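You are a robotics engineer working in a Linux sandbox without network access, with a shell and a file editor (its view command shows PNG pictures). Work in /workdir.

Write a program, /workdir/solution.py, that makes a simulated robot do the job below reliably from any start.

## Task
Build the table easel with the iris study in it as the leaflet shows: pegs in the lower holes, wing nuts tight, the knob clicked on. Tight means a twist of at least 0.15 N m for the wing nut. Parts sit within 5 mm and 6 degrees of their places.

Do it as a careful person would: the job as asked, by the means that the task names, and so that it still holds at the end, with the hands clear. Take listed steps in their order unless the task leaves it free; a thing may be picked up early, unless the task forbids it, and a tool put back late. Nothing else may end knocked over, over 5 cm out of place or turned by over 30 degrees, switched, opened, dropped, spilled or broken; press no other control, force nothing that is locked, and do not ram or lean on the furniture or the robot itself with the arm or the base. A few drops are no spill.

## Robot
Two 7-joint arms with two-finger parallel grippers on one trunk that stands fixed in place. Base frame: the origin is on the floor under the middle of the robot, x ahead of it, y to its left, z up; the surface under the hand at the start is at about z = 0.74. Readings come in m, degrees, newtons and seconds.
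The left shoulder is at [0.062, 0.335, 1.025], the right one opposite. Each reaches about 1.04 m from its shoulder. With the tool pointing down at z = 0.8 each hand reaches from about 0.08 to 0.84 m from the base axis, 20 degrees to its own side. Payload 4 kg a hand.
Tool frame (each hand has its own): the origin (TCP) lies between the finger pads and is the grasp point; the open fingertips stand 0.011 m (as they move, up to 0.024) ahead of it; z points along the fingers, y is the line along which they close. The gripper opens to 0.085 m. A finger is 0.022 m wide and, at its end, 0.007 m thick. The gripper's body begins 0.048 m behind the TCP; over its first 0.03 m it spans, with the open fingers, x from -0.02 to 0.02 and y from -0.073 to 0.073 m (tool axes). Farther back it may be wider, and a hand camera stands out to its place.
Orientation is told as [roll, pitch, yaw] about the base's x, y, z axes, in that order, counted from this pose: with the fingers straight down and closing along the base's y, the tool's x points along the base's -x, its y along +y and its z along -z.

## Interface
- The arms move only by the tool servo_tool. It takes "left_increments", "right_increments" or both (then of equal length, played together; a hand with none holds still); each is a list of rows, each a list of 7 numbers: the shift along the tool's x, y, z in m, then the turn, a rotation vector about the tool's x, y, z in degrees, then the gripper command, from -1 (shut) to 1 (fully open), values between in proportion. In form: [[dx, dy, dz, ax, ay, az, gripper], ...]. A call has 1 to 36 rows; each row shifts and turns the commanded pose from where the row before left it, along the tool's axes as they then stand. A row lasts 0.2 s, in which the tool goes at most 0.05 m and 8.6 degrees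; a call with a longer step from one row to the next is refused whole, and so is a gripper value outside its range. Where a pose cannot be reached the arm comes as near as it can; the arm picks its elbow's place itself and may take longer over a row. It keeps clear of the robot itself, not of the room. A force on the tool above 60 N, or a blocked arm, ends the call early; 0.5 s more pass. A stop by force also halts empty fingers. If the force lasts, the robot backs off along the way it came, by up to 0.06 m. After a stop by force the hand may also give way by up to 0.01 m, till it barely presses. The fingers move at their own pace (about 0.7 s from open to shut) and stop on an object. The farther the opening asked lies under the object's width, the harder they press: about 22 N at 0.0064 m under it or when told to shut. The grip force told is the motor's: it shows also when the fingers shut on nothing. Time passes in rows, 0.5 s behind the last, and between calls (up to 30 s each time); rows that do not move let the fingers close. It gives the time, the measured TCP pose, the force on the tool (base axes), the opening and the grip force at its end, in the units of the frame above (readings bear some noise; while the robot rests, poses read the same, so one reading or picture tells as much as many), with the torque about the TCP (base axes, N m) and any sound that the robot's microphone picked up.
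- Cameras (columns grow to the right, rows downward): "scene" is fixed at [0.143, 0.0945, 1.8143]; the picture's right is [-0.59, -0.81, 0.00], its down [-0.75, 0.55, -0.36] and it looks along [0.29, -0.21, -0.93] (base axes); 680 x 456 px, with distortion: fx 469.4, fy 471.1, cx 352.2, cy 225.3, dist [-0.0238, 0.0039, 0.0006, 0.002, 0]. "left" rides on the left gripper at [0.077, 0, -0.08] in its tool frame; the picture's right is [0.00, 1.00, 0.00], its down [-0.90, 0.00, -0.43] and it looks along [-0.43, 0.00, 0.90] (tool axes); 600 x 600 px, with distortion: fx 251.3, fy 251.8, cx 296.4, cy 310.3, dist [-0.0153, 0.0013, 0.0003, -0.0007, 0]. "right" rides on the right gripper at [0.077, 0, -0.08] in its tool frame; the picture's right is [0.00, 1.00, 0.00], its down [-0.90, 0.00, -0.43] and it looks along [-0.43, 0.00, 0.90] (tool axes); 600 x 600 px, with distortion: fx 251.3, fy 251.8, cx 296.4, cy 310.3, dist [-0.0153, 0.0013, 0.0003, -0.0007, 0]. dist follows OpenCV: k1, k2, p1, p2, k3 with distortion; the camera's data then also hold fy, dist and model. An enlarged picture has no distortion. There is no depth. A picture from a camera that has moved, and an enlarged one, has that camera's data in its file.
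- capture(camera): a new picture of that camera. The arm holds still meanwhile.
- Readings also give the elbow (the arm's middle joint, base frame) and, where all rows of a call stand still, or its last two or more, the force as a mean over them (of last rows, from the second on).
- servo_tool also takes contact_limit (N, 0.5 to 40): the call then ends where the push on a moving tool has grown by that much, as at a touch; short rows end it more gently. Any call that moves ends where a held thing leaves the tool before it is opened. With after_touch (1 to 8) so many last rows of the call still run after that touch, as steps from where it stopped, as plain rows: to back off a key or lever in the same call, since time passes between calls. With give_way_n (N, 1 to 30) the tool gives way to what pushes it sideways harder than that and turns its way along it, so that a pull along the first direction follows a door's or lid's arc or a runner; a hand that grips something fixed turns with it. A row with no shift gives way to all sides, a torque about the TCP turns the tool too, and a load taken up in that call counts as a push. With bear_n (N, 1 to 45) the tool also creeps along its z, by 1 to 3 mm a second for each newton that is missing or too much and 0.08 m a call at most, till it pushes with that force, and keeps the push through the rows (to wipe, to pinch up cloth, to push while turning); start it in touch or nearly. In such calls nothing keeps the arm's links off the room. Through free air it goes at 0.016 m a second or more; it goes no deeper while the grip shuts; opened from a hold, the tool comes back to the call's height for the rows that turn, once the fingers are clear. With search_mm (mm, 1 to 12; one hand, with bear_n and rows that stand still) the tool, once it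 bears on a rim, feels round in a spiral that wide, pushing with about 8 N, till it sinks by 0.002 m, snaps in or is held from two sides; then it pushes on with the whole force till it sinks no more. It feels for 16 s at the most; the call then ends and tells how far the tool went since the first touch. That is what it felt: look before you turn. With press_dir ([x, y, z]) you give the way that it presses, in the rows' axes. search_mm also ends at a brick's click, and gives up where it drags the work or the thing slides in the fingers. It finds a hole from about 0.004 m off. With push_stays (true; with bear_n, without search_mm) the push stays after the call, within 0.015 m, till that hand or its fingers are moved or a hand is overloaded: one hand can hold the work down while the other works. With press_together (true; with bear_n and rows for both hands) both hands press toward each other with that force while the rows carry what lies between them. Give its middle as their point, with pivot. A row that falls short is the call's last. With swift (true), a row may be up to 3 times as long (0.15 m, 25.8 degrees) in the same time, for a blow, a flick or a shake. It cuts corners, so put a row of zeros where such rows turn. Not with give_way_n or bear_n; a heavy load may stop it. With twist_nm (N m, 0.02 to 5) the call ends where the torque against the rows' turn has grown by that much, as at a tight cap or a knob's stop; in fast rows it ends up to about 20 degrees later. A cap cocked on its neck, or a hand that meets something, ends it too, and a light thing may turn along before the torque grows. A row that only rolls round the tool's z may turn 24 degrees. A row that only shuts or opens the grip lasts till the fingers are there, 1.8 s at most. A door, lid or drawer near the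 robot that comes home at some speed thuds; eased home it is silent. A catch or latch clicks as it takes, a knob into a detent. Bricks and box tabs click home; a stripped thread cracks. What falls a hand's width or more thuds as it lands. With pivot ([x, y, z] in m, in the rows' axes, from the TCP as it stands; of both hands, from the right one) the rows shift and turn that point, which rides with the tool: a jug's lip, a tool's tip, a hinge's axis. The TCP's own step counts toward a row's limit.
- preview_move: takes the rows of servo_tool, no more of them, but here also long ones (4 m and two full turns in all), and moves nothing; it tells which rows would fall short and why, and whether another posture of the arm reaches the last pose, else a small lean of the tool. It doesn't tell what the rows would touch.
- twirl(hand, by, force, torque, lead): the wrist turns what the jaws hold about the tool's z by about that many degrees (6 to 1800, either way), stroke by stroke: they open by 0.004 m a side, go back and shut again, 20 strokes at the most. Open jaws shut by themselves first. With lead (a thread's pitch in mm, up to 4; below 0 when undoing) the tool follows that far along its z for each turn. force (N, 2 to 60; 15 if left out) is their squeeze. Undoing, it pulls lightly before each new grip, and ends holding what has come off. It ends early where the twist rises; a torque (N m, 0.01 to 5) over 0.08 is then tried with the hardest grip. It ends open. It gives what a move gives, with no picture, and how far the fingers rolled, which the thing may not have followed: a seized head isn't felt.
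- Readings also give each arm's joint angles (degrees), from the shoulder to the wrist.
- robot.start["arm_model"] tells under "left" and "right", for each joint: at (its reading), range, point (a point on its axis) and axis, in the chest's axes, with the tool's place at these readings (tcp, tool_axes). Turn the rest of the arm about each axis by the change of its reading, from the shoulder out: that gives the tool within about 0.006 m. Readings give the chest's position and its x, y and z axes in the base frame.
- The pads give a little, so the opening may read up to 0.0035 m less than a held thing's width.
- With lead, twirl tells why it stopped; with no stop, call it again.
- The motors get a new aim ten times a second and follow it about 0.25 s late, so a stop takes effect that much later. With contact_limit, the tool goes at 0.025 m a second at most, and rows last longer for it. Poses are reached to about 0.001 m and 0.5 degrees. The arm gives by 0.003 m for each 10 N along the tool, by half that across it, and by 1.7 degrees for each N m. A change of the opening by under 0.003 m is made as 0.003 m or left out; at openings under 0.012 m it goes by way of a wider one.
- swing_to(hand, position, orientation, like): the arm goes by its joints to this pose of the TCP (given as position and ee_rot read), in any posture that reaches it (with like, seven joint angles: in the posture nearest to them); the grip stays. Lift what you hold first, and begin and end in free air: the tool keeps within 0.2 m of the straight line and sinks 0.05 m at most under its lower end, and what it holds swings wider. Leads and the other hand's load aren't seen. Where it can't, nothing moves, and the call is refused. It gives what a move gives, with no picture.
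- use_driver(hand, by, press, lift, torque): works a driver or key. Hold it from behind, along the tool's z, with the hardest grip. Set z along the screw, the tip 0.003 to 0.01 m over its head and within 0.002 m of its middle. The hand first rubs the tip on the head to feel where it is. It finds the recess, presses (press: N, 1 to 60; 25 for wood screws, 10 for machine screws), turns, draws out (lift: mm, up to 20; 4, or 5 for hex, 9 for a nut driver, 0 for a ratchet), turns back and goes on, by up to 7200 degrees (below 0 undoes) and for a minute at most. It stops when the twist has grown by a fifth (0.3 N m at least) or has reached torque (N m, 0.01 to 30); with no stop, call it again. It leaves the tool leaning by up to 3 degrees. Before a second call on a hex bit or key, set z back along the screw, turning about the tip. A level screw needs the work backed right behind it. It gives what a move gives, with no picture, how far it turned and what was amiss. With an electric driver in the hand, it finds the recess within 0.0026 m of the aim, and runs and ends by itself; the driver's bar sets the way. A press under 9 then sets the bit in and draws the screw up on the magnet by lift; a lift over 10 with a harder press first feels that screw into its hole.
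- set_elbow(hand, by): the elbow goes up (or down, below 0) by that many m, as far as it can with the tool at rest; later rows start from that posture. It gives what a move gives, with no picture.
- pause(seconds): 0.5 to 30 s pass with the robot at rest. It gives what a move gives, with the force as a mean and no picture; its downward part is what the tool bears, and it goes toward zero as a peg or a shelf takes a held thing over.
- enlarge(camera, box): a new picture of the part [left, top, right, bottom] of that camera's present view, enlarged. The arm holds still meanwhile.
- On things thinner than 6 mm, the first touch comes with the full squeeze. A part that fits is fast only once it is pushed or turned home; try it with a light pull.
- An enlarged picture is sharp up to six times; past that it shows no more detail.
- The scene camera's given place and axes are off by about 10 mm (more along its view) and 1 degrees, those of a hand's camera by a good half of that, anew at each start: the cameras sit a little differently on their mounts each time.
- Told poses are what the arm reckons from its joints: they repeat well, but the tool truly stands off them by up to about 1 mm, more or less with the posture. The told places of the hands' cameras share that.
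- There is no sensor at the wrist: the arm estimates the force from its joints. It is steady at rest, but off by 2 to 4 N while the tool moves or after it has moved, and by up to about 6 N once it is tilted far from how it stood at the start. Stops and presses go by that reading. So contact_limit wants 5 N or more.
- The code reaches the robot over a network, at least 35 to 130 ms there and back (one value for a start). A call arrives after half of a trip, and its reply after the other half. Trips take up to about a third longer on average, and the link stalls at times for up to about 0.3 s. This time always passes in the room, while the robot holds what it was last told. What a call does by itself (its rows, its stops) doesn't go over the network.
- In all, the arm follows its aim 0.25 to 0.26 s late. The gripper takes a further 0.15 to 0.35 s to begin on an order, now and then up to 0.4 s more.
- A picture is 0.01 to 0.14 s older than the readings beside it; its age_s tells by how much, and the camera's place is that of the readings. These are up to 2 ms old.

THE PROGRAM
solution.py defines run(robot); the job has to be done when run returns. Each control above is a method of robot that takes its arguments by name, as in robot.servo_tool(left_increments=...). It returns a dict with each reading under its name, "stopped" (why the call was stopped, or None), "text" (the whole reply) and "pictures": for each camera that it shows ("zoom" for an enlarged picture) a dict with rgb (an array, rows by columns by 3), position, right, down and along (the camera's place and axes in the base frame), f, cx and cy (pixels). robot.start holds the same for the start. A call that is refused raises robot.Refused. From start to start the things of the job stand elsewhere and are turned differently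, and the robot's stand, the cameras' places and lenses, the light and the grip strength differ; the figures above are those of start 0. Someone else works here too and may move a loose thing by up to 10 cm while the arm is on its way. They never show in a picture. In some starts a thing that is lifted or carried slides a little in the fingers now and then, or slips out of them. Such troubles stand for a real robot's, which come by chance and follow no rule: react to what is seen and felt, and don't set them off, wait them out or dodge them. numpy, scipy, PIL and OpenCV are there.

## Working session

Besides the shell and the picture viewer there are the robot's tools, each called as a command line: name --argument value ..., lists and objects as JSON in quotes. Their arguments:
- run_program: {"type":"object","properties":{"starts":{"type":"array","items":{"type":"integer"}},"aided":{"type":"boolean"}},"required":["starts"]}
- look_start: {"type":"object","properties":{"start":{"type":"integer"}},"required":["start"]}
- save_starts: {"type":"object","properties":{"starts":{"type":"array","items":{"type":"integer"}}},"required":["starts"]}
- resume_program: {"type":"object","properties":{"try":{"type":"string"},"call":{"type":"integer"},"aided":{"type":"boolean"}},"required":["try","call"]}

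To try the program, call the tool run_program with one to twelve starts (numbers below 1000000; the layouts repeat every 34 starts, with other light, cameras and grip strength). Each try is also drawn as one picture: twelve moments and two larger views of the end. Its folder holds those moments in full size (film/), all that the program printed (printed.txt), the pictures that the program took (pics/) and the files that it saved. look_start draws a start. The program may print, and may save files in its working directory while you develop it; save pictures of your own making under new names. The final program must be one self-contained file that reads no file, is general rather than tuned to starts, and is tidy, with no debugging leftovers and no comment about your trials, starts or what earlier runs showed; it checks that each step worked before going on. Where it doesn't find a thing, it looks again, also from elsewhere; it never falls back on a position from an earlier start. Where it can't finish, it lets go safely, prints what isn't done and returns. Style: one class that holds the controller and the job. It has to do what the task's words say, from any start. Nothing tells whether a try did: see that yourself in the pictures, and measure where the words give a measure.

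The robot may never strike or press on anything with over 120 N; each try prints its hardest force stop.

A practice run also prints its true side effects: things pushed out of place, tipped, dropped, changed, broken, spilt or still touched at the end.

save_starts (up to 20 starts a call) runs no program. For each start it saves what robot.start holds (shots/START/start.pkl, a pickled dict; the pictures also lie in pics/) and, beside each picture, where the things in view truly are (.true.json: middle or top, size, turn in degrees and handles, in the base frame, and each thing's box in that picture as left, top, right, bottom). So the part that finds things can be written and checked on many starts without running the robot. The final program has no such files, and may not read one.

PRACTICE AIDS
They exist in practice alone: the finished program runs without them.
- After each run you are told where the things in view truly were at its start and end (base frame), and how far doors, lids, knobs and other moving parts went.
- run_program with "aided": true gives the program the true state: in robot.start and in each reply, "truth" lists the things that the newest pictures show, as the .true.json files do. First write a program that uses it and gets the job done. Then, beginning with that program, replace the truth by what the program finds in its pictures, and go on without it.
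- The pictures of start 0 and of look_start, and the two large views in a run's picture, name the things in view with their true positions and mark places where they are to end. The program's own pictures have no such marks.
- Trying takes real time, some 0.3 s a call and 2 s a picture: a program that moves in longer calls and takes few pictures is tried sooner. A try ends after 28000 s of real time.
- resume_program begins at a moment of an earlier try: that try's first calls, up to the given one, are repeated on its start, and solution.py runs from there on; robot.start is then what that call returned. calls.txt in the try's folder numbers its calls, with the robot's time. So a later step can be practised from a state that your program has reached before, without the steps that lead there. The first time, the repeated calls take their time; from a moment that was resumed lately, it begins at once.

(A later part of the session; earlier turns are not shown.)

```bash
cd /workdir; cat dev/log.py | head -150; grep -n -B12 "nut sits askew" runs/054_start9[12]/printed.txt | cut -c1-260 | head -90
```

```text
import traceback,sys
np.set_printoptions(suppress=True,linewidth=220)
_fit=fit
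LAST=[None]; T0=time.time()
def fit(arrange,spread,reaches,others,start=None):
    r=_fit(arrange,spread,reaches,others,start); r.sights=[(v,cam,f,T,others(k,v)) for k,v,cam,f,T in arrange(r.numbers)]; LAST[0]=r; return r
_Base=EaselBuilder
WALL=4500
STOP_AT=99
class Quit(BaseException): pass
class EaselBuilder(_Base):
    calls=0; truth=(); resumed=False; quit=False
    def __init__(s,robot):
        if 'arm_model' in robot.start and len(robot.start.get('pictures',{}))==3 and robot.start['time']<.1: super().__init__(robot)
        else:
            load_state(s,open('/workdir/dev/resume.txt').read().strip()); s.robot=robot; s.resumed=True
            if 'left_position' in robot.start: s.reply=robot.start
    def survey(s):
        if s.resumed: s.resumed=False; return
        try: s.tb(super().survey)
        finally:
            s.log('survey done; missing',[p.name for p in s.missing()],'mounts',*[np.r_[h.mount[:3,3]*1e3,np.degrees(rotation_vector(h.mount[:3,:3]))] for h in s.hands])
    def log(s,*a):
        print(f"[{s.reply['time']:.0f} #{s.calls}]",*[np.round(x,2) if isinstance(x,(np.ndarray,float)) else x for x in a])
    def call(s,control,**a):
        if time.time()-T0>WALL and not s.quit:
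            s.quit=True; s.log('WALL LIMIT'); raise Quit()
        s.calls+=1; r=super().call(control,**a)
        if 'truth' in r: s.truth=r['truth']; s.watch()
        extra=[l for l in r['text'].split('\n') if not l.startswith(('left_','right_','chest','time','left joints','right joints'))]
        if control not in('enlarge','capture') and (r['stopped'] or 'heard' in r['text'] or 'short' in r['text']):
            h=s.hands['right_increments' in a or a.get('hand')=='right']
            s.log('    call',control,[f.name for f in traceback.extract_stack()[-6:-1] if f.name not in('call','follow','go')][-3:],'F',s.reading(h,'force'),str(r['stopped'])[:70],re.findall('heard:[^\n]*',r['text']),[l[:200] for l in extra if 'short' in l])
        return r
    def watch(s):
        if s.site is None or s.done<6: return
        s.pegs=getattr(s,'pegs',{})
        for k in s.truth:
            if k['name'] in('ledge peg','picture ledge'):
                c=apply(inverse(s.site),k['centre'])*1e3; key=k['name'],k['name']=='ledge peg' and c[0]>0
                v=np.r_[c,(k['yaw']-heading(s.site[:3,0])+90)%180-90,k['tilt']]
                if 55<c[2]<90 and abs(c[1])<30 and (key not in s.pegs or abs(v[2]-s.pegs[key][2])>.9 or abs(v[3:]-s.pegs[key][3:]).max()>2.5):
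                    s.pegs[key]=v; s.log('    TRUE',k['name'],v.round(1))
    def draw(s,r,tag):
        views={id(v):v for v,*_ in r.sights}
        for i,v in enumerate(views.values()):
            old=v.pose; v.pose=next(c for vv,c,*_ in r.sights if vv is v)
            cv2.imwrite(f'f{s.calls:04d}_{tag}{i or ""}.jpg',draw_fit(v,[(f,T,o) for vv,_,f,T,o in r.sights if vv is v],label=f'{tag} t={s.reply["time"]:.0f} n={r.count} {r.share:.2f}'),[cv2.IMWRITE_JPEG_QUALITY,88]); v.pose=old
    def terr(s,p):
        c=s.centre(p); T=[(np.array(k['centre'])-c) for k in s.truth if TRUE_NAMES.get(k['name'])==p.name]
        return min(T,key=np.linalg.norm)*1e3 if T else ''
    def advance(s):
        dump_state(s,f'state{s.calls}.pkl'); t=time.process_time()
        if s.done>=STOP_AT: raise Quit()
        try: super().advance()
        except Trouble: raise
        except Exception: s.bug()
    def choose_site(s):
        t=time.process_time(); super().choose_site(); s.log('site',s.site[:2,3],heading(s.site[:3,0]),'done',s.done,'cpu',time.process_time()-t)
    def plan(s):
        t=time.process_time(); m=super().plan()
        if m.tool is None: s.log('PLAN shove',m.part.name,m.hand.name,float(m.cost),tdesc(m.way[1]),tdesc(m.way[2])); return m
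        s.log('PLAN',s.done,m.part.name,m.hand.name,'seat' if m.step else 'stage',float(m.cost),'w',round(m.width*1e3),tdesc(m.part.pose@m.tool),'|',tdesc(m.goal@m.tool),'cpu',time.process_time()-t); return m
    def rated(s,name,pose,views,sag=0.,without=None):
        g=super().rated(name,pose,views,sag,without); who=sys._getframe(1).f_code.co_name
        if sys._getframe(3).f_code.co_name=='look_over' or sys._getframe(2).f_code.co_name=='look_over' and who!='verify':
            g.fit=LAST[0]; g.was=pose; s.gs.append(g)
        elif who=='verify':
            s.vs.append(f"{name} {g.mark:.2f}" if g.sighted else f"({name} {g.share:.2f})")
        return g
    def likeliest(s,p,views,sag=0.):
        s.gs=[]; g=super().likeliest(p,views,sag)
        if p.name=='mast': s.log('  PIN table',np.array([pinned(v,g.pose) for v in views]),g.expected)
        if s.gs: s.log('  look',p.name,'mark',g.mark,g.sighted,'share',float(g.share),'scores',[round(x.score) for x in s.gs],'up',g.pose[2,:3],'moved',(g.pose-g.was)[:2,3]*1e3,apart(g.pose,g.was)[1],'true',s.terr(g)); s.draw(g.fit,'look_'+p.name)
        return g
    def verify(s,view,parts,least):
        s.vs=[]; super().verify(view,parts,least)
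        if parts: s.log('  verify',view.camera,', '.join(s.vs))
    def detect(s,view,views,least,any_way=False,sag=0.):
        before=s.missing(); t=time.process_time(); super().detect(view,views,least,any_way,sag)
        new=[p for p in before if p.pose is not None]
        if before and (new or any_way): s.log('  detect',view.camera,least,[(p.name,np.round(s.centre(p),3).tolist()) for p in new],'cpu',time.process_time()-t)
    def lose(s,p):
        if sys._getframe(1).f_code.co_name!='survey': s.log('  LOSE',p.name,sys._getframe(1).f_code.co_name)
        super().lose(p)
    def calibrate(s,views,rough):
        r=super().calibrate(views,rough); s.log('calibrate',LAST[0].count,float(LAST[0].share),float(r)); return r
    def check_hold(s,h,*a):
        old=h.hold; v=super().check_hold(h,*a); d=old@inverse(h.hold); d=h.hold@inverse(old)
        s.log('  hold',bool(v),s.rr.count,float(s.rr.share),'slid',(apply(h.hold,h.load.sort.form.middle)-apply(old,h.load.sort.form.middle))*1e3,np.degrees(rotation_vector(d[:3,:3])),'true',s.terr(h.load)); s.draw(s.rr,'hold_'+h.load.name)
        if v and h.load.name=='mast': s.log('  PIN hand',float(pinned(v,h.load.pose)))
        return v
    def refit(s,views,parts,*a):
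        s.rr=super().refit(views,parts,*a)
        if sys._getframe(1).f_code.co_name not in('fit_hold','see_from_above'): s.log('  easel',s.rr.count,float(s.rr.share),s.rr.numbers*1e3); s.draw(s.rr,'easel')
        return s.rr
    def measure(s,m,*a):
        r=super().measure(m,*a); off=inverse(s.target(m.step)@m.step.seat@m.turn)@m.part.pose; R=(m.step.seat@m.turn)[:3,:3]
        s.log('  meas',sys._getframe(1).f_code.co_name,'off',R@off[:3,3]*1e3,R@np.degrees(rotation_vector(off[:3,:3])),'part',np.array(r.seen[id(m.part)]),'mates',*[np.array(r.seen[id(s.parts[n])]) for n,_ in m.step.mates],'F',s.reading(m.hand,'force')); s.draw(r,'meas_'+m.part.name); return r
    def peek(s,m):
        s.log('  insight',np.linalg.eigvalsh(s.insight(m,m.hand.aim)).ravel()); super().peek(m)
    def post_watch(s,m):
        w=super().post_watch(m); s.log('  WATCH',w and tdesc(w.aim)); return w
    def lined_up(s,m,mouth,height):
        if height<0: s.log('  sink',apply(inverse(s.site),mouth)*1e3,'end',apply(inverse(s.site),m.part.pose[:3,3])*1e3)
        return super().lined_up(m,mouth,height)
    def fit_hold(s,h,view):
        who=sys._getframe(1).f_code.co_name; old=h.hold; ok=super().fit_hold(h,view)
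        if who=='measure' and (len(view)==1 or apart(old,h.hold)[1]>.4):
            d=h.hold@inverse(old); s.log('  REHOLD',ok,s.rr.count,float(s.rr.share),(apply(h.hold,h.load.sort.form.middle)-apply(old,h.load.sort.form.middle))*1e3,np.degrees(rotation_vector(d[:3,:3]))); len(view)>1 or s.draw(s.rr,'rehold_'+h.load.name)
        return ok
    def slanted(s,m,end,offset,heights):
        if heights is not LEDGE_SLANTS[end]: s.log('  slant',end,s.across(m.step)[0]@offset*1e3,heights,'holes now',*[s.site[:3,:3].T@o*1e3-(0,0,113) for o in s.off_entries(m)],'tops',*[apply(inverse(s.site)@s.parts[n].pose,(0,0,.178))[:2]*1e3 for n in(3,4)])
        return super().slanted(m,end,offset,heights)
    def push(s,h,pose):
        left=super().push(h,pose)
        if left>.0015: s.log('  push',sys._getframe(1).f_code.co_name,'left',left*1e3,'F',s.reading(h,'force'))
        return left
    def is_seated(s,views):
        ok=super().is_seated(views); p=s.built()[-1]; st=LEAFLET[s.done-1]; d=inverse(s.site@st.seat)@p.pose
        s.log('  seated',ok,p.name,np.array(LAST[0].seen[id(p)]),st.seat[:3,:3]@d[:3,3]*1e3,np.degrees(rotation_vector(d[:3,:3])),'true',s.terr(p)); s.draw(LAST[0],'seated_'+p.name); return ok
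    def see_from_above(s,h,p):
        try: z=super().see_from_above(h,p); s.log('  above',p.name,np.array(s.rr.seen[id(p)]),z*1e3,s.rr.numbers[:4]*1e3,'true',s.terr(p)); return z
        finally: s.draw(s.rr,'above_'+p.name)
    def twist(s,h,rows,**o):
        st=super().twist(h,rows,**o)
        s.log('    twist',round(st[0]),'q7',float(s.joints(h)[6]),'sq',float(s.reading(h,'gripper_force')),'open',float(s.reading(h,'opening'))*1e3,'T',s.reading(h,'wrist_torque')); return st
    def follow(s,h,poses,**o):
        st=super().follow(h,poses,**o); d,a=apart(s.tool(h),poses[-1])
        if not st and (d>.003 or a>2): s.log('    OFF',[f.name for f in traceback.extract_stack()[-5:-1]],d*1e3,a,'F',s.reading(h,'force'),s.joints(h),s.reply['text'].split('\n')[0][:200])
        return st
    def swing(s,h,pose,joints,splits=3):
        a=s.joints(h); n=s.calls
        try: super().swing(h,pose,joints,splits)
        finally:
            if s.calls==n+1: s.log('    swing',splits,h.name,np.round(a),'->',np.round(joints),'off',np.round(s.joints(h)-joints),'load' if h.load else '')
    def tb(s,f,*a):
        try: return f(*a)
        except Trouble: raise
        except Exception: s.bug()
    def review(s): s.log('REVIEW'); s.tb(super().review)
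    def back_off(s): s.tb(super().back_off)
    def finish(s):
        dump_state(s,f'state{s.calls}.pkl'); super().finish(); s.log('END cpu',time.process_time(),'wall',time.time()-T0,'MB',__import__('resource').getrusage(0).ru_maxrss//1024)
    def build(s):
        try: super().build()
        except Quit: pass
    def peg_pusher(s,peg,dip,ar):
        t=time.process_time(); st=super().peg_pusher(peg,dip,ar)
runs/054_start91/printed.txt-269-[603 #383]   seated True rail [165.     0.96] [-0.26  0.97  0.02] [0.19 0.02 0.04] true 
runs/054_start91/printed.txt-270-[603 #383] PLAN 10 nut right stage 2.23 w 34 (0.439,0.045,0.764) tilt 0 dir -78 camup 0.0 | (0.438,0.034,0.764) tilt 58 dir 70 camup 0.8 cpu 0.82
runs/054_start91/printed.txt-271-[608 #385]   look nut mark 0.72 True share 0.76 scores [38, 38, 38, 39, 39, 2] up [0. 1. 0.] moved [ 0.22 -0.09] 1.08 true 
runs/054_start91/printed.txt-272-[608 #386]   verify scene (nut 0.00), nut 0.79, (mast 0.00), study 0.90, clamp 0.83, (knob 0.00)
runs/054_start91/printed.txt-273-[622 #392]     swing 2 right [  32.   45.  -22.   85.   19.   54. -137.] -> [  13.   51.  -31.  108.  -67.   45. -141.] off [ 0. -0.  1. -0. -0.  0.  0.] load
runs/054_start91/printed.txt-274-[628 #393]     swing 2 right [  13.   50.  -30.  108.  -67.   46. -141.] -> [  -7.   57.  -40.  131. -152.   37. -145.] off [ 0. -0.  0. -0.  0. -0. -1.] load
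runs/054_start91/printed.txt-275-[628 #394]   hold True 232 0.74 slid [ 0.12 -0.35 -0.16] [-0.01  1.17 -1.05] true 
runs/054_start91/printed.txt-276-[634 #399]   look nut mark 0.69 True share 0.81 scores [34, -1, -4, 3, -5, 2] up [-0. -0.  1.] moved [1.1  0.46] 0.89 true 
runs/054_start91/printed.txt-277-[634 #399] PLAN 10 nut right seat 0.92 w 13 (0.441,0.040,0.767) tilt 0 dir -1 camup 0.0 | (0.542,-0.044,0.975) tilt 0 dir -14 camup 0.0 cpu 0.12
runs/054_start91/printed.txt-278-[643 #401]   look nut mark 0.73 True share 0.78 scores [28, -16, -13, 5, 28, 6, -2, -5, -2, 3] up [-0. -0.  1.] moved [-1.11 -0.7 ] 0.78 true 
runs/054_start91/printed.txt-279-[643 #402]   verify scene (nut 0.00), nut 0.79, (mast 0.00), study 0.90, clamp 0.83, (knob 0.00)
runs/054_start91/printed.txt-280-[652 #408]   hold False 92 0.43 slid [0. 0. 0.] [0. 0. 0.] true 
runs/054_start91/printed.txt:281:With 10 parts in place: the nut sits askew in the fingers.
--
runs/054_start91/printed.txt-289-[699 #426]   easel 1093 0.62 [-0.    0.01 -0.01  0.13]
runs/054_start91/printed.txt-290-[699 #426]   easel 1093 0.62 [-0.   -0.   -0.    0.01]
runs/054_start91/printed.txt-291-[709 #430]   easel 1088 0.7 [-0.06 -0.06  0.05  1.16]
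runs/054_start91/printed.txt-292-[709 #430]   pushed; easel moved [-0.57  0.43 -0.56] 0.2
runs/054_start91/printed.txt-293-[709 #430] PUSHER 8 ('right', 0.036, 3.7, '(0.504,-0.071,0.832) tilt 75 dir 58 camup -0.0') cpu 0.34
runs/054_start91/printed.txt-294-[712 #432]   easel 724 0.73 [0.12 0.63 0.02 2.12]
runs/054_start91/printed.txt-295-[720 #436]   easel 723 0.71 [ 0.02 -0.5  -0.13 -2.42]
runs/054_start91/printed.txt-296-[720 #436]   pushed; easel moved [ 0.14  0.25 -0.11] 0.02
runs/054_start91/printed.txt-297-[720 #436] PLAN 10 nut right seat 1.4 w 13 (0.441,0.040,0.767) tilt 0 dir -3 camup 0.0 | (0.542,-0.044,0.975) tilt 0 dir -46 camup 0.0 cpu 0.12
runs/054_start91/printed.txt-298-[728 #438]   look nut mark 0.55 True share 0.51 scores [8, -9, 5, -15, -10, 7, -4, -5, -2, -2] up [0. 0. 1.] moved [0.04 0.12] 0.08 true 
runs/054_start91/printed.txt-299-[728 #439]   verify scene (nut 0.00), nut 0.79, (mast 0.00), study 0.91, clamp 0.83, (knob 0.00)
runs/054_start91/printed.txt-300-[738 #445]   hold False 96 0.36 slid [0. 0. 0.] [0. 0. 0.] true 
runs/054_start91/printed.txt:301:With 10 parts in place: the nut sits askew in the fingers.
--
runs/054_start92/printed.txt-284-[795 #464]   look nut mark 0.51 True share 0.85 scores [48, 3] up [0. 1. 0.] moved [-0.58 -0.5 ] 1.39 true 
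runs/054_start92/printed.txt-285-With 11 parts in place: the nut lies otherwise than it seemed.
runs/054_start92/printed.txt-286-[795 #464] PLAN 11 nut left stage 2.14 w 34 (0.535,0.056,0.764) tilt 0 dir -124 camup 0.0 | (0.544,0.065,0.764) tilt 58 dir -130 camup 0.8 cpu 0.11
runs/054_start92/printed.txt-287-[796 #466]   look nut mark 0.63 True share 0.84 scores [47, 1] up [0. 1. 0.] moved [0.01 0.23] 0.18 true 
runs/054_start92/printed.txt-288-[796 #467]   verify scene (nut 0.00), (mast 0.97), study 0.88, clamp 0.99, knob 0.76
runs/054_start92/printed.txt-289-[806 #474]   hold True 242 0.78 slid [-0.36  0.01 -0.28] [-0.01 -1.1   0.93] true 
runs/054_start92/printed.txt-290-[812 #479]   look nut mark 0.64 True share 0.56 scores [13, -14, -12, -13, -20, 13, 1, 0, -2, -1] up [-0.  0.  1.] moved [-0.14 -0.23] 7.17 true 
runs/054_start92/printed.txt-291-[812 #479] PLAN 11 nut right seat 0.83 w 13 (0.540,0.059,0.767) tilt 0 dir 77 camup 0.0 | (0.658,-0.149,0.975) tilt 0 dir -47 camup -0.0 cpu 0.04
runs/054_start92/printed.txt-292-[821 #481]     OFF ['advance', 'pick', 'travel', 'run_through'] 3.81 0.2 F [-1.   0.9 -0.5] [ 30.6  54.4 -18.8  62.5  16.8  65.8  98.2] time: 821.0
runs/054_start92/printed.txt-293-[821 #482]   look nut mark 0.78 True share 0.8 scores [35, -3, -15, 17, 1, 5, -1, 1, -1, 0] up [-0.  0.  1.] moved [-1.04 -0.72] 9.53 true 
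runs/054_start92/printed.txt-294-[821 #483]   verify scene (nut 0.00), (mast 0.00), study 0.88, clamp 0.98, (knob 0.00)
runs/054_start92/printed.txt-295-[832 #489]   hold False 92 0.45 slid [0. 0. 0.] [0. 0. 0.] true 
runs/054_start92/printed.txt:296:With 11 parts in place: the nut sits askew in the fingers.
--
runs/054_start92/printed.txt-301-[852 #501] PUSHER 8 ('right', 0.036, 3.4, '(0.628,-0.181,0.832) tilt 75 dir 45 camup -0.0') cpu 0.45
runs/054_start92/printed.txt-302-[867 #504]   easel 1100 0.75 [-0.92 -1.27 -1.1  -0.99]
runs/054_start92/printed.txt-303-[875 #508]   easel 1093 0.8 [ 0.08  0.11  0.14 -1.64]
runs/054_start92/printed.txt-304-[875 #508]   pushed; easel moved [-0.87 -1.42 -0.97] 0.15
runs/054_start92/printed.txt-305-[875 #508] PUSHER 8 ('right', 0.036, 3.3, '(0.522,-0.078,0.831) tilt 75 dir 59 camup -0.0') cpu 0.49
runs/054_start92/printed.txt-306-[879 #510]   easel 669 0.76 [ 0.72  1.   -0.76  1.79]
runs/054_start92/printed.txt-307-[886 #514]   easel 677 0.78 [0.49 0.15 0.28 0.71]
runs/054_start92/printed.txt-308-[886 #514]   pushed; easel moved [ 1.23  0.94 -0.48] 0.14
runs/054_start92/printed.txt-309-[886 #514] PLAN 11 nut right seat 0.9 w 13 (0.540,0.058,0.767) tilt 0 dir 96 camup -0.0 | (0.660,-0.150,0.974) tilt 0 dir 0 camup 0.0 cpu 0.78
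runs/054_start92/printed.txt-310-[898 #517]   look nut mark 0.9 True share 0.84 scores [32, 6, -1, -4, -2, 3] up [-0.  0.  1.] moved [-1.79  0.27] 1.41 true 
runs/054_start92/printed.txt-311-[898 #518]   verify scene (nut 0.00), mast 0.85, study 0.88, clamp 0.98, (knob 0.00)
runs/054_start92/printed.txt-312-[908 #524]   hold False 88 0.4 slid [0. 0. 0.] [0. 0. 0.] true 
runs/054_start92/printed.txt:313:With 11 parts in place: the nut sits askew in the fingers.
--
runs/054_start92/printed.txt-318-[928 #536] PUSHER 8 ('right', 0.036, 3.2, '(0.628,-0.180,0.832) tilt 75 dir 45 camup -0.0') cpu 0.45
runs/054_start92/printed.txt-319-[938 #538]   easel 1110 0.71 [ 0.1   3.94 -1.06 -3.04]
runs/054_start92/printed.txt-320-[946 #542]   easel 1105 0.68 [ 0.1   0.39 -0.45  1.  ]
runs/054_start92/printed.txt-321-[946 #542]   pushed; easel moved [ 0.18 -0.77 -1.51] 0.12
runs/054_start92/printed.txt-322-[946 #542] PUSHER 8 ('right', 0.036, 3.3, '(0.523,-0.078,0.830) tilt 75 dir 60 camup -0.0') cpu 0.45
runs/054_start92/printed.txt-323-[950 #544]   easel 678 0.71 [ 0.83  1.04 -0.49 -0.26]
runs/054_start92/printed.txt-324-[957 #548]   easel 673 0.73 [-0.18 -0.19  0.14  0.72]
runs/054_start92/printed.txt-325-[957 #548]   pushed; easel moved [ 0.66  0.79 -0.35] 0.03
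runs/054_start92/printed.txt-326-[957 #548] PLAN 11 nut right seat 3.88 w 13 (0.539,0.058,0.767) tilt 0 dir 91 camup -0.0 | (0.660,-0.149,0.973) tilt 0 dir 0 camup 0.0 cpu 0.04
runs/054_start92/printed.txt-327-[968 #551]   look nut mark 0.84 True share 0.81 scores [30, 3, -1, -4, -1, 7] up [-0.  0.  1.] moved [-0.04 -0.23] 0.0 true 
runs/054_start92/printed.txt-328-[968 #552]   verify scene (nut 0.00), mast 0.88, study 0.89, clamp 0.98, (knob 0.00)
runs/054_start92/printed.txt-329-[978 #558]   hold False 89 0.42 slid [0. 0. 0.] [0. 0. 0.] true 
runs/054_start92/printed.txt:330:With 11 parts in place: the nut sits askew in the fingers.
```

```bash
cd /workdir; cat src/d_parts.py src/m_class.py
```

```text
# ---------------------------------------------------------------- the parts

def pair(make):
    """What make gives for the left and for the right side, in one list."""
    return [thing for side in (-1, 1) for thing in make(side)]


def bores(radius, height):
    return pair(lambda s: ring((70 * s, 0, 0), 2, radius, -1, True) + ring((70 * s, 0, height), 2, radius, 1, True))


def slot(floor=-1):
    return block(25, 11, (floor, 60))


def kind(form, tone, rests, grips, turns=1, heavy=False):
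    """A kind of part.

    rests names the axes that may point up as it lies loose, the usual one first. grips lists the
    closing axis and the block between the pads, with 'round' where they touch it along a line only.
    Turned about its z by a turns-th of a circle, it is the same.
    """
    ups = {'z': np.eye(4), '-z': turn('x', 180), 'y': turn('x', 90), '-y': turn('x', -90),
           'x': turn('y', -90), '-x': turn('y', 90)}
    lying = []
    for name in rests.split():
        outline = apply(ups[name], corners(form.bounds))
        lying.append(shift(*-outline.mean(0)[:2], -outline[:, 2].min()) @ ups[name])
    return Record(form=form, tone=tone, rests=lying, layings=[(rest, np.eye(4)) for rest in lying], grips=grips,
                  heavy=heavy, grasps=None,
                  small=np.ptp(form.bounds, axis=1).max() < 0.04,
                  alike=np.array([turn('z', 360 * i / turns) for i in range(turns)]))


WING = [(6.5, 1.65), (11.9, 4.1), (16.8, 12.9), (15.9, 17.8), (11.3, 17.8), (6.2, 10.1)]
KINDS = {
    'sole': kind(shape([block(210, 50, (0, 28))],
                       [slot(8)] + pair(lambda s: [block((70 * s - 15.5, 70 * s + 15.5), 60, (12, 40))])),
                 'dark', 'z -z y', [('y', block(100, 50, (0, 28))), ('z', block(100, 50, (0, 28)))], 2, heavy=True),
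    'foot': kind(shape([block(30, (-85, 75), (0, 20)), block(30, 72, (0, 52))],
                       [block(40, 51, (-1, 12)), block(19, 19, (-1, 60))], [(0, -66, 20, 32.5, 4)],
                       ring((0, -66, 33.5), 2, 3.3, 1) + ring((0, -66, 20), 2, 4, 1, convex=False), fillet=0.6),
                 'light', 'z x -x -z', [('x', block(30, 72, (12, 52))), ('y', block(30, 72, (20, 52)))]),
    'upright': kind(shape([block(18, 18, (0, 178))], [], [(0, 0, 178, 201, 3)],
                          pair(lambda s: ring((0, 9 * s, 58), 1, 4.4, s, True) + ring((0, 9 * s, 86), 1, 4.4, s, True))
                          + ring((0, 0, 201), 2, 2, 1), fillet=0.3),
                    'light', '-y x', [('x', block(18, 18, (0, 178))), ('y', block(18, 18, (0, 178)))], 2),
    'peg': kind(shape(rods=[(0, 0, 0, 19, 7), (0, 0, -16, 0, 4)], extra=[block(4, 4, (-17, 20))],
                      lines=ring((0, 0, 0), 2, 7, -1) + ring((0, 0, 20), 2, 6, 1) + ring((0, 0, -17), 2, 3, -1)),
                'dark', 'y -z', [('x', block(14, 14, (0, 19)), 'round')], 12),
    'trough': kind(shape([block(176, 34, (0, 16))], [block(116, 24, (5, 30))], lines=bores(4.6, 16), fillet=0.3),
                   'light', 'z -z y', [('y', block(176, 34, (0, 16))), ('z', block(176, 34, (0, 16)))], 2),
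    'ledge': kind(shape([block(190, (-40, 18), (0, 16))], [slot(), block(108, (-28, -14.4), (5, 30))]
                        + pair(lambda s: [block((70 * s - 9.5, 70 * s + 9.5), 19, 60)]), fillet=0.3),
                  'light', 'z -z y -y', [('y', block(190, (-40, 18), (0, 16))), ('z', block(190, (-40, 18), (0, 16)))]),
    'rail': kind(shape([block(176, 28.5, (0, 12))], [slot()], lines=bores(3.87, 12), fillet=0.3),
                 'light', 'z y', [('y', block(176, 28.5, (0, 12))), ('z', block(176, 28.5, (0, 12)))], 2),
    'nut': kind(shape(rods=[(0, 0, 0, 9.15, 6.5)],
                      extra=pair(lambda s: [block(sorted((6.5 * s, 12.8 * s)), 2.5, (3, 12)),
                                            block(sorted((10.2 * s, 16.9 * s)), 2.5, (9, 17.8))]),
                      lines=ring((0, 0, 0), 2, 6.5, -1) + ring((0, 0, 9.15), 2, 6.5, 1)
                      + pair(lambda s: plate([(s * x, z) for x, z in WING][::s], 2.5))),
                'brass', 'y z', [], 2),
    'mast': kind(shape([block(24, 10, (0, 248))], [], [(0, 0, 248, 257, 3)], ring((0, 0, 257), 2, 2.5, 1), fillet=0.7),
                 'light', 'x y', [('y', block(24, 10, (0, 248))), ('x', block(24, 10, (0, 248)))], 2),
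    'study': kind(shape([block(100, 12, (0, 147))], fillet=0.3),
                  'paper', 'z -y y x -x', [('y', block(100, 12, (121, 147)))]),
    'clamp': kind(shape([block(52, (-35, 12), (0, 18))], [block(25.5, 11.5, 60), block(60, (-28.6, -13.5), (-1, 5))],
                        fillet=0.7),
                  'light', 'z -z y -y x -x', [('x', block(52, (-35, 12), (0, 18))), ('y', block(52, (-35, 12), (0, 18))),
                                              ('z', block(52, (-35, 12), (0, 18)))]),
    'knob': kind(shape(rods=[(0, 0, 0, 13, 11)], extra=[block(8, 8, (0, 16))],
                       lines=ring((0, 0, 0), 2, 11, -1), contours=ring((0, 0, 13), 2, 11, 1)),
                 'dark', 'z -z y', [('x', block(22, 22, (0, 13)), 'round')], 12),
}
FINGER_ROOM = 0.007
WEAK = 3.5

# Let go on its side, a wing nut may tip onto its wings. From a lean it rights itself on its base.
NUT_PITCH = 31
KINDS['nut'].rests.append(KINDS['nut'].rests[0] @ about((0, -0.0065, 0.00915), turn('x', NUT_PITCH)))
KINDS['nut'].layings = [(KINDS['nut'].rests[1], about((0, -0.0065 * side, 0), turn('x', 32 * side)))
                        for side in (0, 1, -1)] + KINDS['nut'].layings[:1]

# A round part that stands on its wrong end is let go at a lean, so that it falls on its side.
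KINDS['peg'].layings.append((KINDS['peg'].rests[0], about((0, -0.007, 0.019), turn('x', 30))))
KINDS['knob'].layings.append((KINDS['knob'].rests[2], about((0, -0.011, 0.013), turn('x', 18))))


def block_pinches(sort):
    """Yields the pinches of a part's grips: the pose of the fingertips' middle, the width and the cost."""
    for name, box, *touch in sort.grips:
        closing = 'xyz'.index(name)
        short, long = sorted({0, 1, 2} - {closing}, key=lambda a: box[a, 1] - box[a, 0])
        if touch:
            short, long = 1 - closing, 2
        size = box[:, 1] - box[:, 0]
        spots = np.tile(box.mean(1), (int(size[long] / 0.002) + 1, 1 if touch else int(size[short] / 0.002) + 1, 1))
        spots[..., long] += np.linspace(-0.48, 0.48, spots.shape[0])[:, None] * size[long]
        spots[..., short] += 0 if touch else np.linspace(-0.45, 0.45, spots.shape[1]) * size[short]
        spots = spots.reshape(-1, 3)
        full = min(len(spots), 11 if touch else 110)
        pace, brim = np.clip(size[long] / 8, 0.0015, 0.012), 0.003 if touch else 1e-9
        for angle in np.radians(np.arange(0, 360, 15)):
            z = np.cos(angle) * np.eye(3)[long] + np.sin(angle) * np.eye(3)[short]
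            rotation = np.stack([np.cross(np.eye(3)[closing], z), np.eye(3)[closing], z], 1)
            depths = [np.sign(z[short]) * (size[short] / 2 - spare - 0.011 * abs(z[long]))
                      for spare in (0.0022, 0.006, 0.013, 0.022)] if abs(z[short]) > 0.01 else [0.0]
            for depth, along in itertools.product(depths, np.arange(-size[long] / 2 - 0.006, size[long] / 2 + 0.01, pace)):
                tip = box.mean(1) + depth * np.eye(3)[short] + along * np.eye(3)[long]
                seen = (spots - tip) @ rotation
                held = np.clip(np.min([0.011 - np.abs(seen[:, 0]), -seen[:, 2], seen[:, 2] + 0.034], 0) / brim, 0, 1)
                if held.sum() >= (3.5 if touch else 0.45 * min(full, 60)):
                    lever = np.linalg.norm(np.delete(held @ spots / held.sum() - sort.form.middle, closing))
                    yield (frame(rotation, tip), size[closing],
                           2 * (1 - min(held.sum() / full, 1)) + (lever / (0.012 if sort.heavy else 0.09)) ** 2)


def corner_pinches(mouth, gap):
    """Yields the leaning pinches that dip a corner of the pads into a gap, with its mouth's y along the closing."""
    for lean in np.radians([30, 45, 60, -30, -45, -60]):
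        depth = min((gap - 0.0032) * abs(np.sin(2 * lean)) / 2, 0.0058)
        yield (mouth @ shift(-depth / np.tan(2 * lean), 0, -depth) @ turn('y', -np.degrees(lean))
               @ shift(0.011 * np.sign(lean)) @ frame(FINGERS_DOWN))


def wall_pinches(x, y, z, gap, width):
    """Yields the pinches, lengthwise, from a gap in a part's top; they serve where a plain one is out of reach."""
    for side in (-1, 1):
        for pinch in corner_pinches(shift(side * x * MM, y * MM, z * MM) @ turn('z', 90), gap * MM):
            yield pinch, width * MM, WEAK


def nut_pinches():
    """Yields the pinches of a wing nut: its boss from above or by its faces, and its wing tips."""
    yield frame(FINGERS_DOWN, (0, 0, 0.0027)), 0.013, 0.0
    for side in (0, 180):
        tips = turn('z', side) @ frame([[0, 1, 0], [0, 0, -1], [-1, 0, 0]], (0, 0, 0.0135))
        for (pitch, depth), lean in itertools.product(((0, 0.0056), (NUT_PITCH, 0.0024)), range(-45, 46, 15)):
            margin = depth / (np.cos(np.radians(lean)) + abs(np.sin(np.radians(lean))))
            yield (tips @ turn('y', lean - pitch) @ shift(np.sign(lean) * (0.011 - margin), 0, margin), 0.034,
                   1.2 + (lean / 35) ** 2 if pitch else abs(lean) / 15)
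        for pinch in corner_pinches(turn('z', side) @ shift(0, 0.00125, 0.0046) @ turn('x', -90), 0.0118):
            yield pinch, 0.0092, WEAK


def grasps_of(sort):
    """All the ways to pinch a kind of part: tool poses in its frame, widths, the hand's boxes and costs."""
    if sort.grasps is not None:
        return sort.grasps
    special = {'nut': nut_pinches(), 'ledge': wall_pinches(74.5, -21.2, 16, 13.6, 41),
               'sole': wall_pinches(33.5, 0, 28, 11, 42)}
    pinches = [*block_pinches(sort), *(pinch for name in special if KINDS[name] is sort for pinch in special[name])]
    found = [(pinch @ shift(0, 0, -fingertip(width)) @ turn('z', flip), width, cost)
             for pinch, width, cost in pinches for flip in (0, 180)]
    tools, widths, costs = map(np.array, zip(*found))
    boxes = np.array([hand_boxes(w, FINGER_ROOM) for w in np.unique(widths)])[np.unique(widths, return_inverse=True)[1]]
    fine = (costs < 4) & (clearance(placed(boxes, tools), placed(sort.form.body, np.eye(4))[0], 0.001) > -0.0003)
    fine = np.nonzero(fine)[0][np.argsort(costs[fine], kind='stable')]
    copies = sort.alike[:max(len(sort.alike) // 2, 1)]
    index = np.repeat(fine, len(copies))
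    sort.grasps = Record(tool=(copies @ tools[fine, None]).reshape(-1, 4, 4), width=widths[index],
                         boxes=boxes[index], cost=costs[index])
    return sort.grasps


def step(name, seat, mates, leads, sights=(), stands=np.eye(4), slack=5.0):
    """A step of the leaflet, in the sole's frame and in mm.

    mates are the earlier steps whose parts take this one, each with the point where it enters. leads
    are the offsets that the part passes, counted back from its seat; sights its points that have to be seen.
    Within the slack of its seat, nothing is left that the part could catch on.
    """
    return Record(name=name, seat=shift(*np.array(seat) * MM) @ stands, leads=np.array(leads) * MM, slack=slack * MM,
                  mates=[(number, np.array(point) * MM) for number, point in mates], sights=np.array(sights) * MM,
                  mouth=np.mean([point for _, point in mates] or [seat], 0) * MM)


SIDES = ((0, -70), (1, 70))
LEAFLET = (
    [step('sole', (0, 0, 0), [], [(0, 0, 70)])]
    + [step('foot', (x, 0, 0), [(0, (x, 0, 28))], [(0, 0, 22), (0, 0, 50)]) for _, x in SIDES]
    + [step('upright', (x, 0, 12), [(1 + i, (x, 0, 52))], [(0, 0, 46), (0, 0, 66)], [(0, 0, 0), (0, 0, -20)])
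       for i, x in SIDES]
    + [step('peg', (x, -9, 70), [(3 + i, (x, -9, 70))], [(0, -23, 0), (0, -45, 0)], [(0, 0, -25)], turn('x', 90), 2.5)
       for i, x in SIDES]
    + [step('trough', (0, -66, 20), [(1 + i, (x, -66, 33)) for i, x in SIDES], [(0, 0, 19), (0, -15, 45)]),
       step('ledge', (0, 0, 77), [(3 + i, (x, 0, 190)) for i, x in SIDES], [(0, 0, 142), (0, 0, 162)]),
       step('rail', (0, 0, 190), [(3 + i, (x, 0, 213)) for i, x in SIDES], [(0, 0, 29), (0, 0, 49)])]
    + [step('nut', (x, 0, 207.8), [(3 + i, (x, 0, 213))], [(0, 0, 12), (0, 0, 35)], slack=2.6) for i, x in SIDES]
    + [step('mast', (0, 0, 8), [(9, (0, 0, 202))], [(0, 0, 200), (0, 0, 220)], [(0, 0, 0), (0, 0, -20)]),
       step('study', (0, -21.2, 82), [(8, (x, -21.2, 93)) for x in (-50, 50)], [(0, 0, 17), (0, -40, 35)]),
       step('clamp', (0, 0, 224), [(12, (0, 0, 256))], [(0, 0, 47), (0, 0, 67)], slack=2.6),
       step('knob', (0, 0, 256), [(12, (0, 0, 265))], [(0, 0, 15), (0, 0, 35)])])
LEDGE, RAIL, STUDY = 8, 9, 13
PEGS = slice(5, 7)
PEG_CHECKS = (11, 12, 16)

# How far a part may be off its seat: along x, y and z in mm, and about them in degrees.
PLAY = {'sole': (1.5, 1.5, 0.8, 0.15, 0.15, 0.6), 'foot': (0.35, 0.35, 0.05, 0, 0, 0.5),
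        'upright': (0.5, 0.5, 0.1, 0.4, 0.4, 1.5), 'peg': (1, 1, 1, 0, 0, 0), 'trough': (0.7, 0.7, 0.2, 0, 0, 0.4),
        'ledge': (1, 1, 0.5, 0.7, 0.4, 0.5), 'rail': (1.5, 1.5, 0.2, 0.3, 0.2, 0.6), 'nut': (1, 1, 0.5, 0, 0, 5),
        'mast': (0.5, 0.5, 0.1, 0.3, 0.3, 2), 'study': (3, 0.6, 0.5, 1, 0.3, 0.6), 'clamp': (1.5, 1.5, 1, 2, 1, 1.5),
        'knob': (1.5, 1.5, 1, 0, 0, 0)}


# ---------------------------------------------------------------- the job

class Trouble(Exception):
    """A step went amiss and has to be thought out anew."""


def first_of(things):
    return next(filter(None, things), None)


def is_by_wings(move):
    return move.part.name == 'nut' and move.width > 0.02


def slant_cost(tools, unlike=()):
    """What it costs to look with the tool in each of these poses; it has to be turned well away from those unlike."""
    alike = [any(apart(tool, pose)[1] < 80 for pose in unlike) for tool in tools]
    return np.where(alike, np.inf, np.degrees(np.arccos(np.clip(-tools[:, 2, 2], -1, 1))) / 25)


WIDE_OPEN = 0.085
LIFT = 0.07
LOW_LIFT = 0.022
FLOOR_ROOM = 0.0007
GRAZE = 0.0025
TOUCH = 6.0
PATIENCE = 45
OUT_OF_REACH = 'its way is out of reach'
HANDY = np.array([0.47, -0.05])
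CAMERA = frame(Rotation.from_matrix([[0, -0.902, -0.431], [1, 0, 0], [0, -0.431, 0.902]]).as_matrix(), (0.077, 0, -0.08))
CAMERA_PLAY = (2, 2, 2, 0.3, 0.3, 0.3)
EASEL_ROOM = np.array([block(214, 54, (0, 28)), block(180, (-88, 78), (0, 52))])
RACK = block(72, 52, (-6, 13))
RACK_FLOOR = 0.006
CHEST = block((-150, 155), 920, (780, 905))
POLE = block(80, 80, (905, 1900))

# The places beside its measured middle where a seat may truly lie.
OFFSETS = plane_grid(np.zeros(3), 0.00301, 0.0001)[..., :2]

# How high, in mm, the ledge's two holes are over the uprights' tops: at first, with one end in, and with both.
LEDGE_SLANTS = ((3, 10), (-5, 3), (-9, -4.5))

# A foot that catches above this height is off along the sole; one that catches below it, across the sole.
NOTCH_CATCH = 0.0142

# The pads turn a wing nut as paddles, one on each wing; their squeeze times 0.055 m is the twist.
PADDLE_OPENING = 0.017
CLEAR_OF_WINGS = 0.044
PADDLE_HEIGHT = 0.2045
TIGHT_SQUEEZE = 4.8
TIGHT_HEIGHT = 0.202
KNOB_TOP = 0.273

# A fingertip that pushes a peg home rises from a dip, to lift the peg's head, to a point past its end; all in mm.
PEG_DIPS = (8, 6, 4.5, 2.5)
PEG_PAST = (0, 2, 2)


class EaselBuilder:
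    """Drives the robot and builds the easel.

    parts lists the parts in the order of the leaflet; the first so many that are done stand in
    the easel, whose frame is the site. A part that has to be looked for has no pose.
    """

    def __init__(self, robot):
        self.robot, self.reply = robot, robot.start
        chest = np.array(robot.start['chest position'])
        self.hands = [Record(name=name, arm=make_arm(robot.start['arm_model'][name], chest), opening=WIDE_OPEN,
                             load=None, hold=None, width=0.0, origin=None, escape=[], mount=np.eye(4), doubt=1.0,
                             pictures=0) for name in ('left', 'right')]
        for hand in self.hands:
            hand.aim = self.tool(hand)
            hand.lens = make_view(robot.start['pictures'][hand.name], hand.name)
            hand.camera = inverse(hand.aim) @ hand.lens.told
        self.scene = make_view(robot.start['pictures']['scene'], 'scene')
        self.scene_mount = np.eye(4)
        self.height = 0.74
        self.middle = on_plane(self.scene, self.scene.centre, self.height)
        head = block(140, 140, 140) + self.scene.told[:3, 3, None]
        self.fixtures = {'robot': placed(np.array([CHEST, POLE, head]), np.eye(4))[0]}
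        self.table = self.site = self.reserved = self.cover = None
        self.parts = [Record(name=step.name, sort=KINDS[step.name], pose=None, last=self.middle, shunned=[],
                             hemmed=(None, False), room=np.zeros((0, 5, 3)), layings=0, shoves=0, rolled=False,
                             fast=step.name not in ('nut', 'knob')) for step in LEAFLET]
        self.done, self.mirages, self.ghosts = 0, [], []
        self.clicked, self.unsure, self.spent = False, None, [0] * (len(LEAFLET) + 1)
        self.random = np.random.default_rng(1)

    def built(self):
        return self.parts[:self.done]

    def loose(self):
        return [part for part in self.parts[self.done:] if part.pose is not None]

    def missing(self):
        return [part for part in self.parts if part.pose is None]

    def number(self, part):
        return next(i for i, each in enumerate(self.parts) if each is part)

    @staticmethod
    def centre(part):
        return apply(part.pose, part.sort.form.middle)

    def lose(self, part):
        """Takes a part for missing; till the next search is over, the arms keep out of where it stood on the table."""
        if part.pose is not None:
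            hull = hull_at(part.sort, part.pose)
            self.ghosts += [hull] * bool(lowest(hull[None])[0] < self.height + 0.01)
            part.last, part.pose, part.layings = self.centre(part), None, 0

    def disbelieve(self, part):
        """Takes a part for lost; whatever looks like it in the same place counts for less from now on."""
        self.mirages.append((part.name, self.centre(part)))
        self.lose(part)
```

```bash
cd /workdir; cat dev/mont.py; ls runs/054_start92/pics | head -3; for s in 91 92 96 99; do grep -B1 "nut sits askew" runs/054_start$s/printed.txt | grep hold | sed "s/^/$s /"; done; python3 dev/mont.py /tmp/m.jpg 4 400 runs/054_start91/f0408_hold_nut.jpg runs/054_start91/f0445_hold_nut.jpg runs/054_start92/f0489_hold_nut.jpg runs/054_start92/f0524_hold_nut.jpg runs/054_start91/f0401_look_nut.jpg runs/054_start91/f0438_look_nut.jpg runs/054_start92/f0482_look_nut.jpg runs/054_start92/f0517_look_nut.jpg
```

```text
import sys,cv2,numpy as np,os
out=sys.argv[1]; cols=int(sys.argv[2]); S=int(sys.argv[3]); ims=[]
for f in sys.argv[4:]:
    im=cv2.imread(f); k=S/max(im.shape[:2]); im=cv2.resize(im,None,fx=k,fy=k,interpolation=cv2.INTER_AREA if k<1 else cv2.INTER_CUBIC)
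    ims.append(im); cv2.putText(im,os.path.basename(f)[:-4],(4,16),0,.5,(0,255,255),1)
H=max(i.shape[0] for i in ims); W=max(i.shape[1] for i in ims)
ims=[cv2.copyMakeBorder(i,0,H-i.shape[0],0,W-i.shape[1],0) for i in ims]
while len(ims)%cols: ims.append(ims[0]*0)
cv2.imwrite(out,np.vstack([np.hstack(ims[i:i+cols]) for i in range(0,len(ims),cols)]))
000_left.json
000_left.png
000_right.json
91 [652 #408]   hold False 92 0.43 slid [0. 0. 0.] [0. 0. 0.] true 
91 [738 #445]   hold False 96 0.36 slid [0. 0. 0.] [0. 0. 0.] true 
92 [832 #489]   hold False 92 0.45 slid [0. 0. 0.] [0. 0. 0.] true 
92 [908 #524]   hold False 88 0.4 slid [0. 0. 0.] [0. 0. 0.] true 
92 [978 #558]   hold False 89 0.42 slid [0. 0. 0.] [0. 0. 0.] true 
96 [850 #510]   hold False 88 0.42 slid [0. 0. 0.] [0. 0. 0.] true 
```

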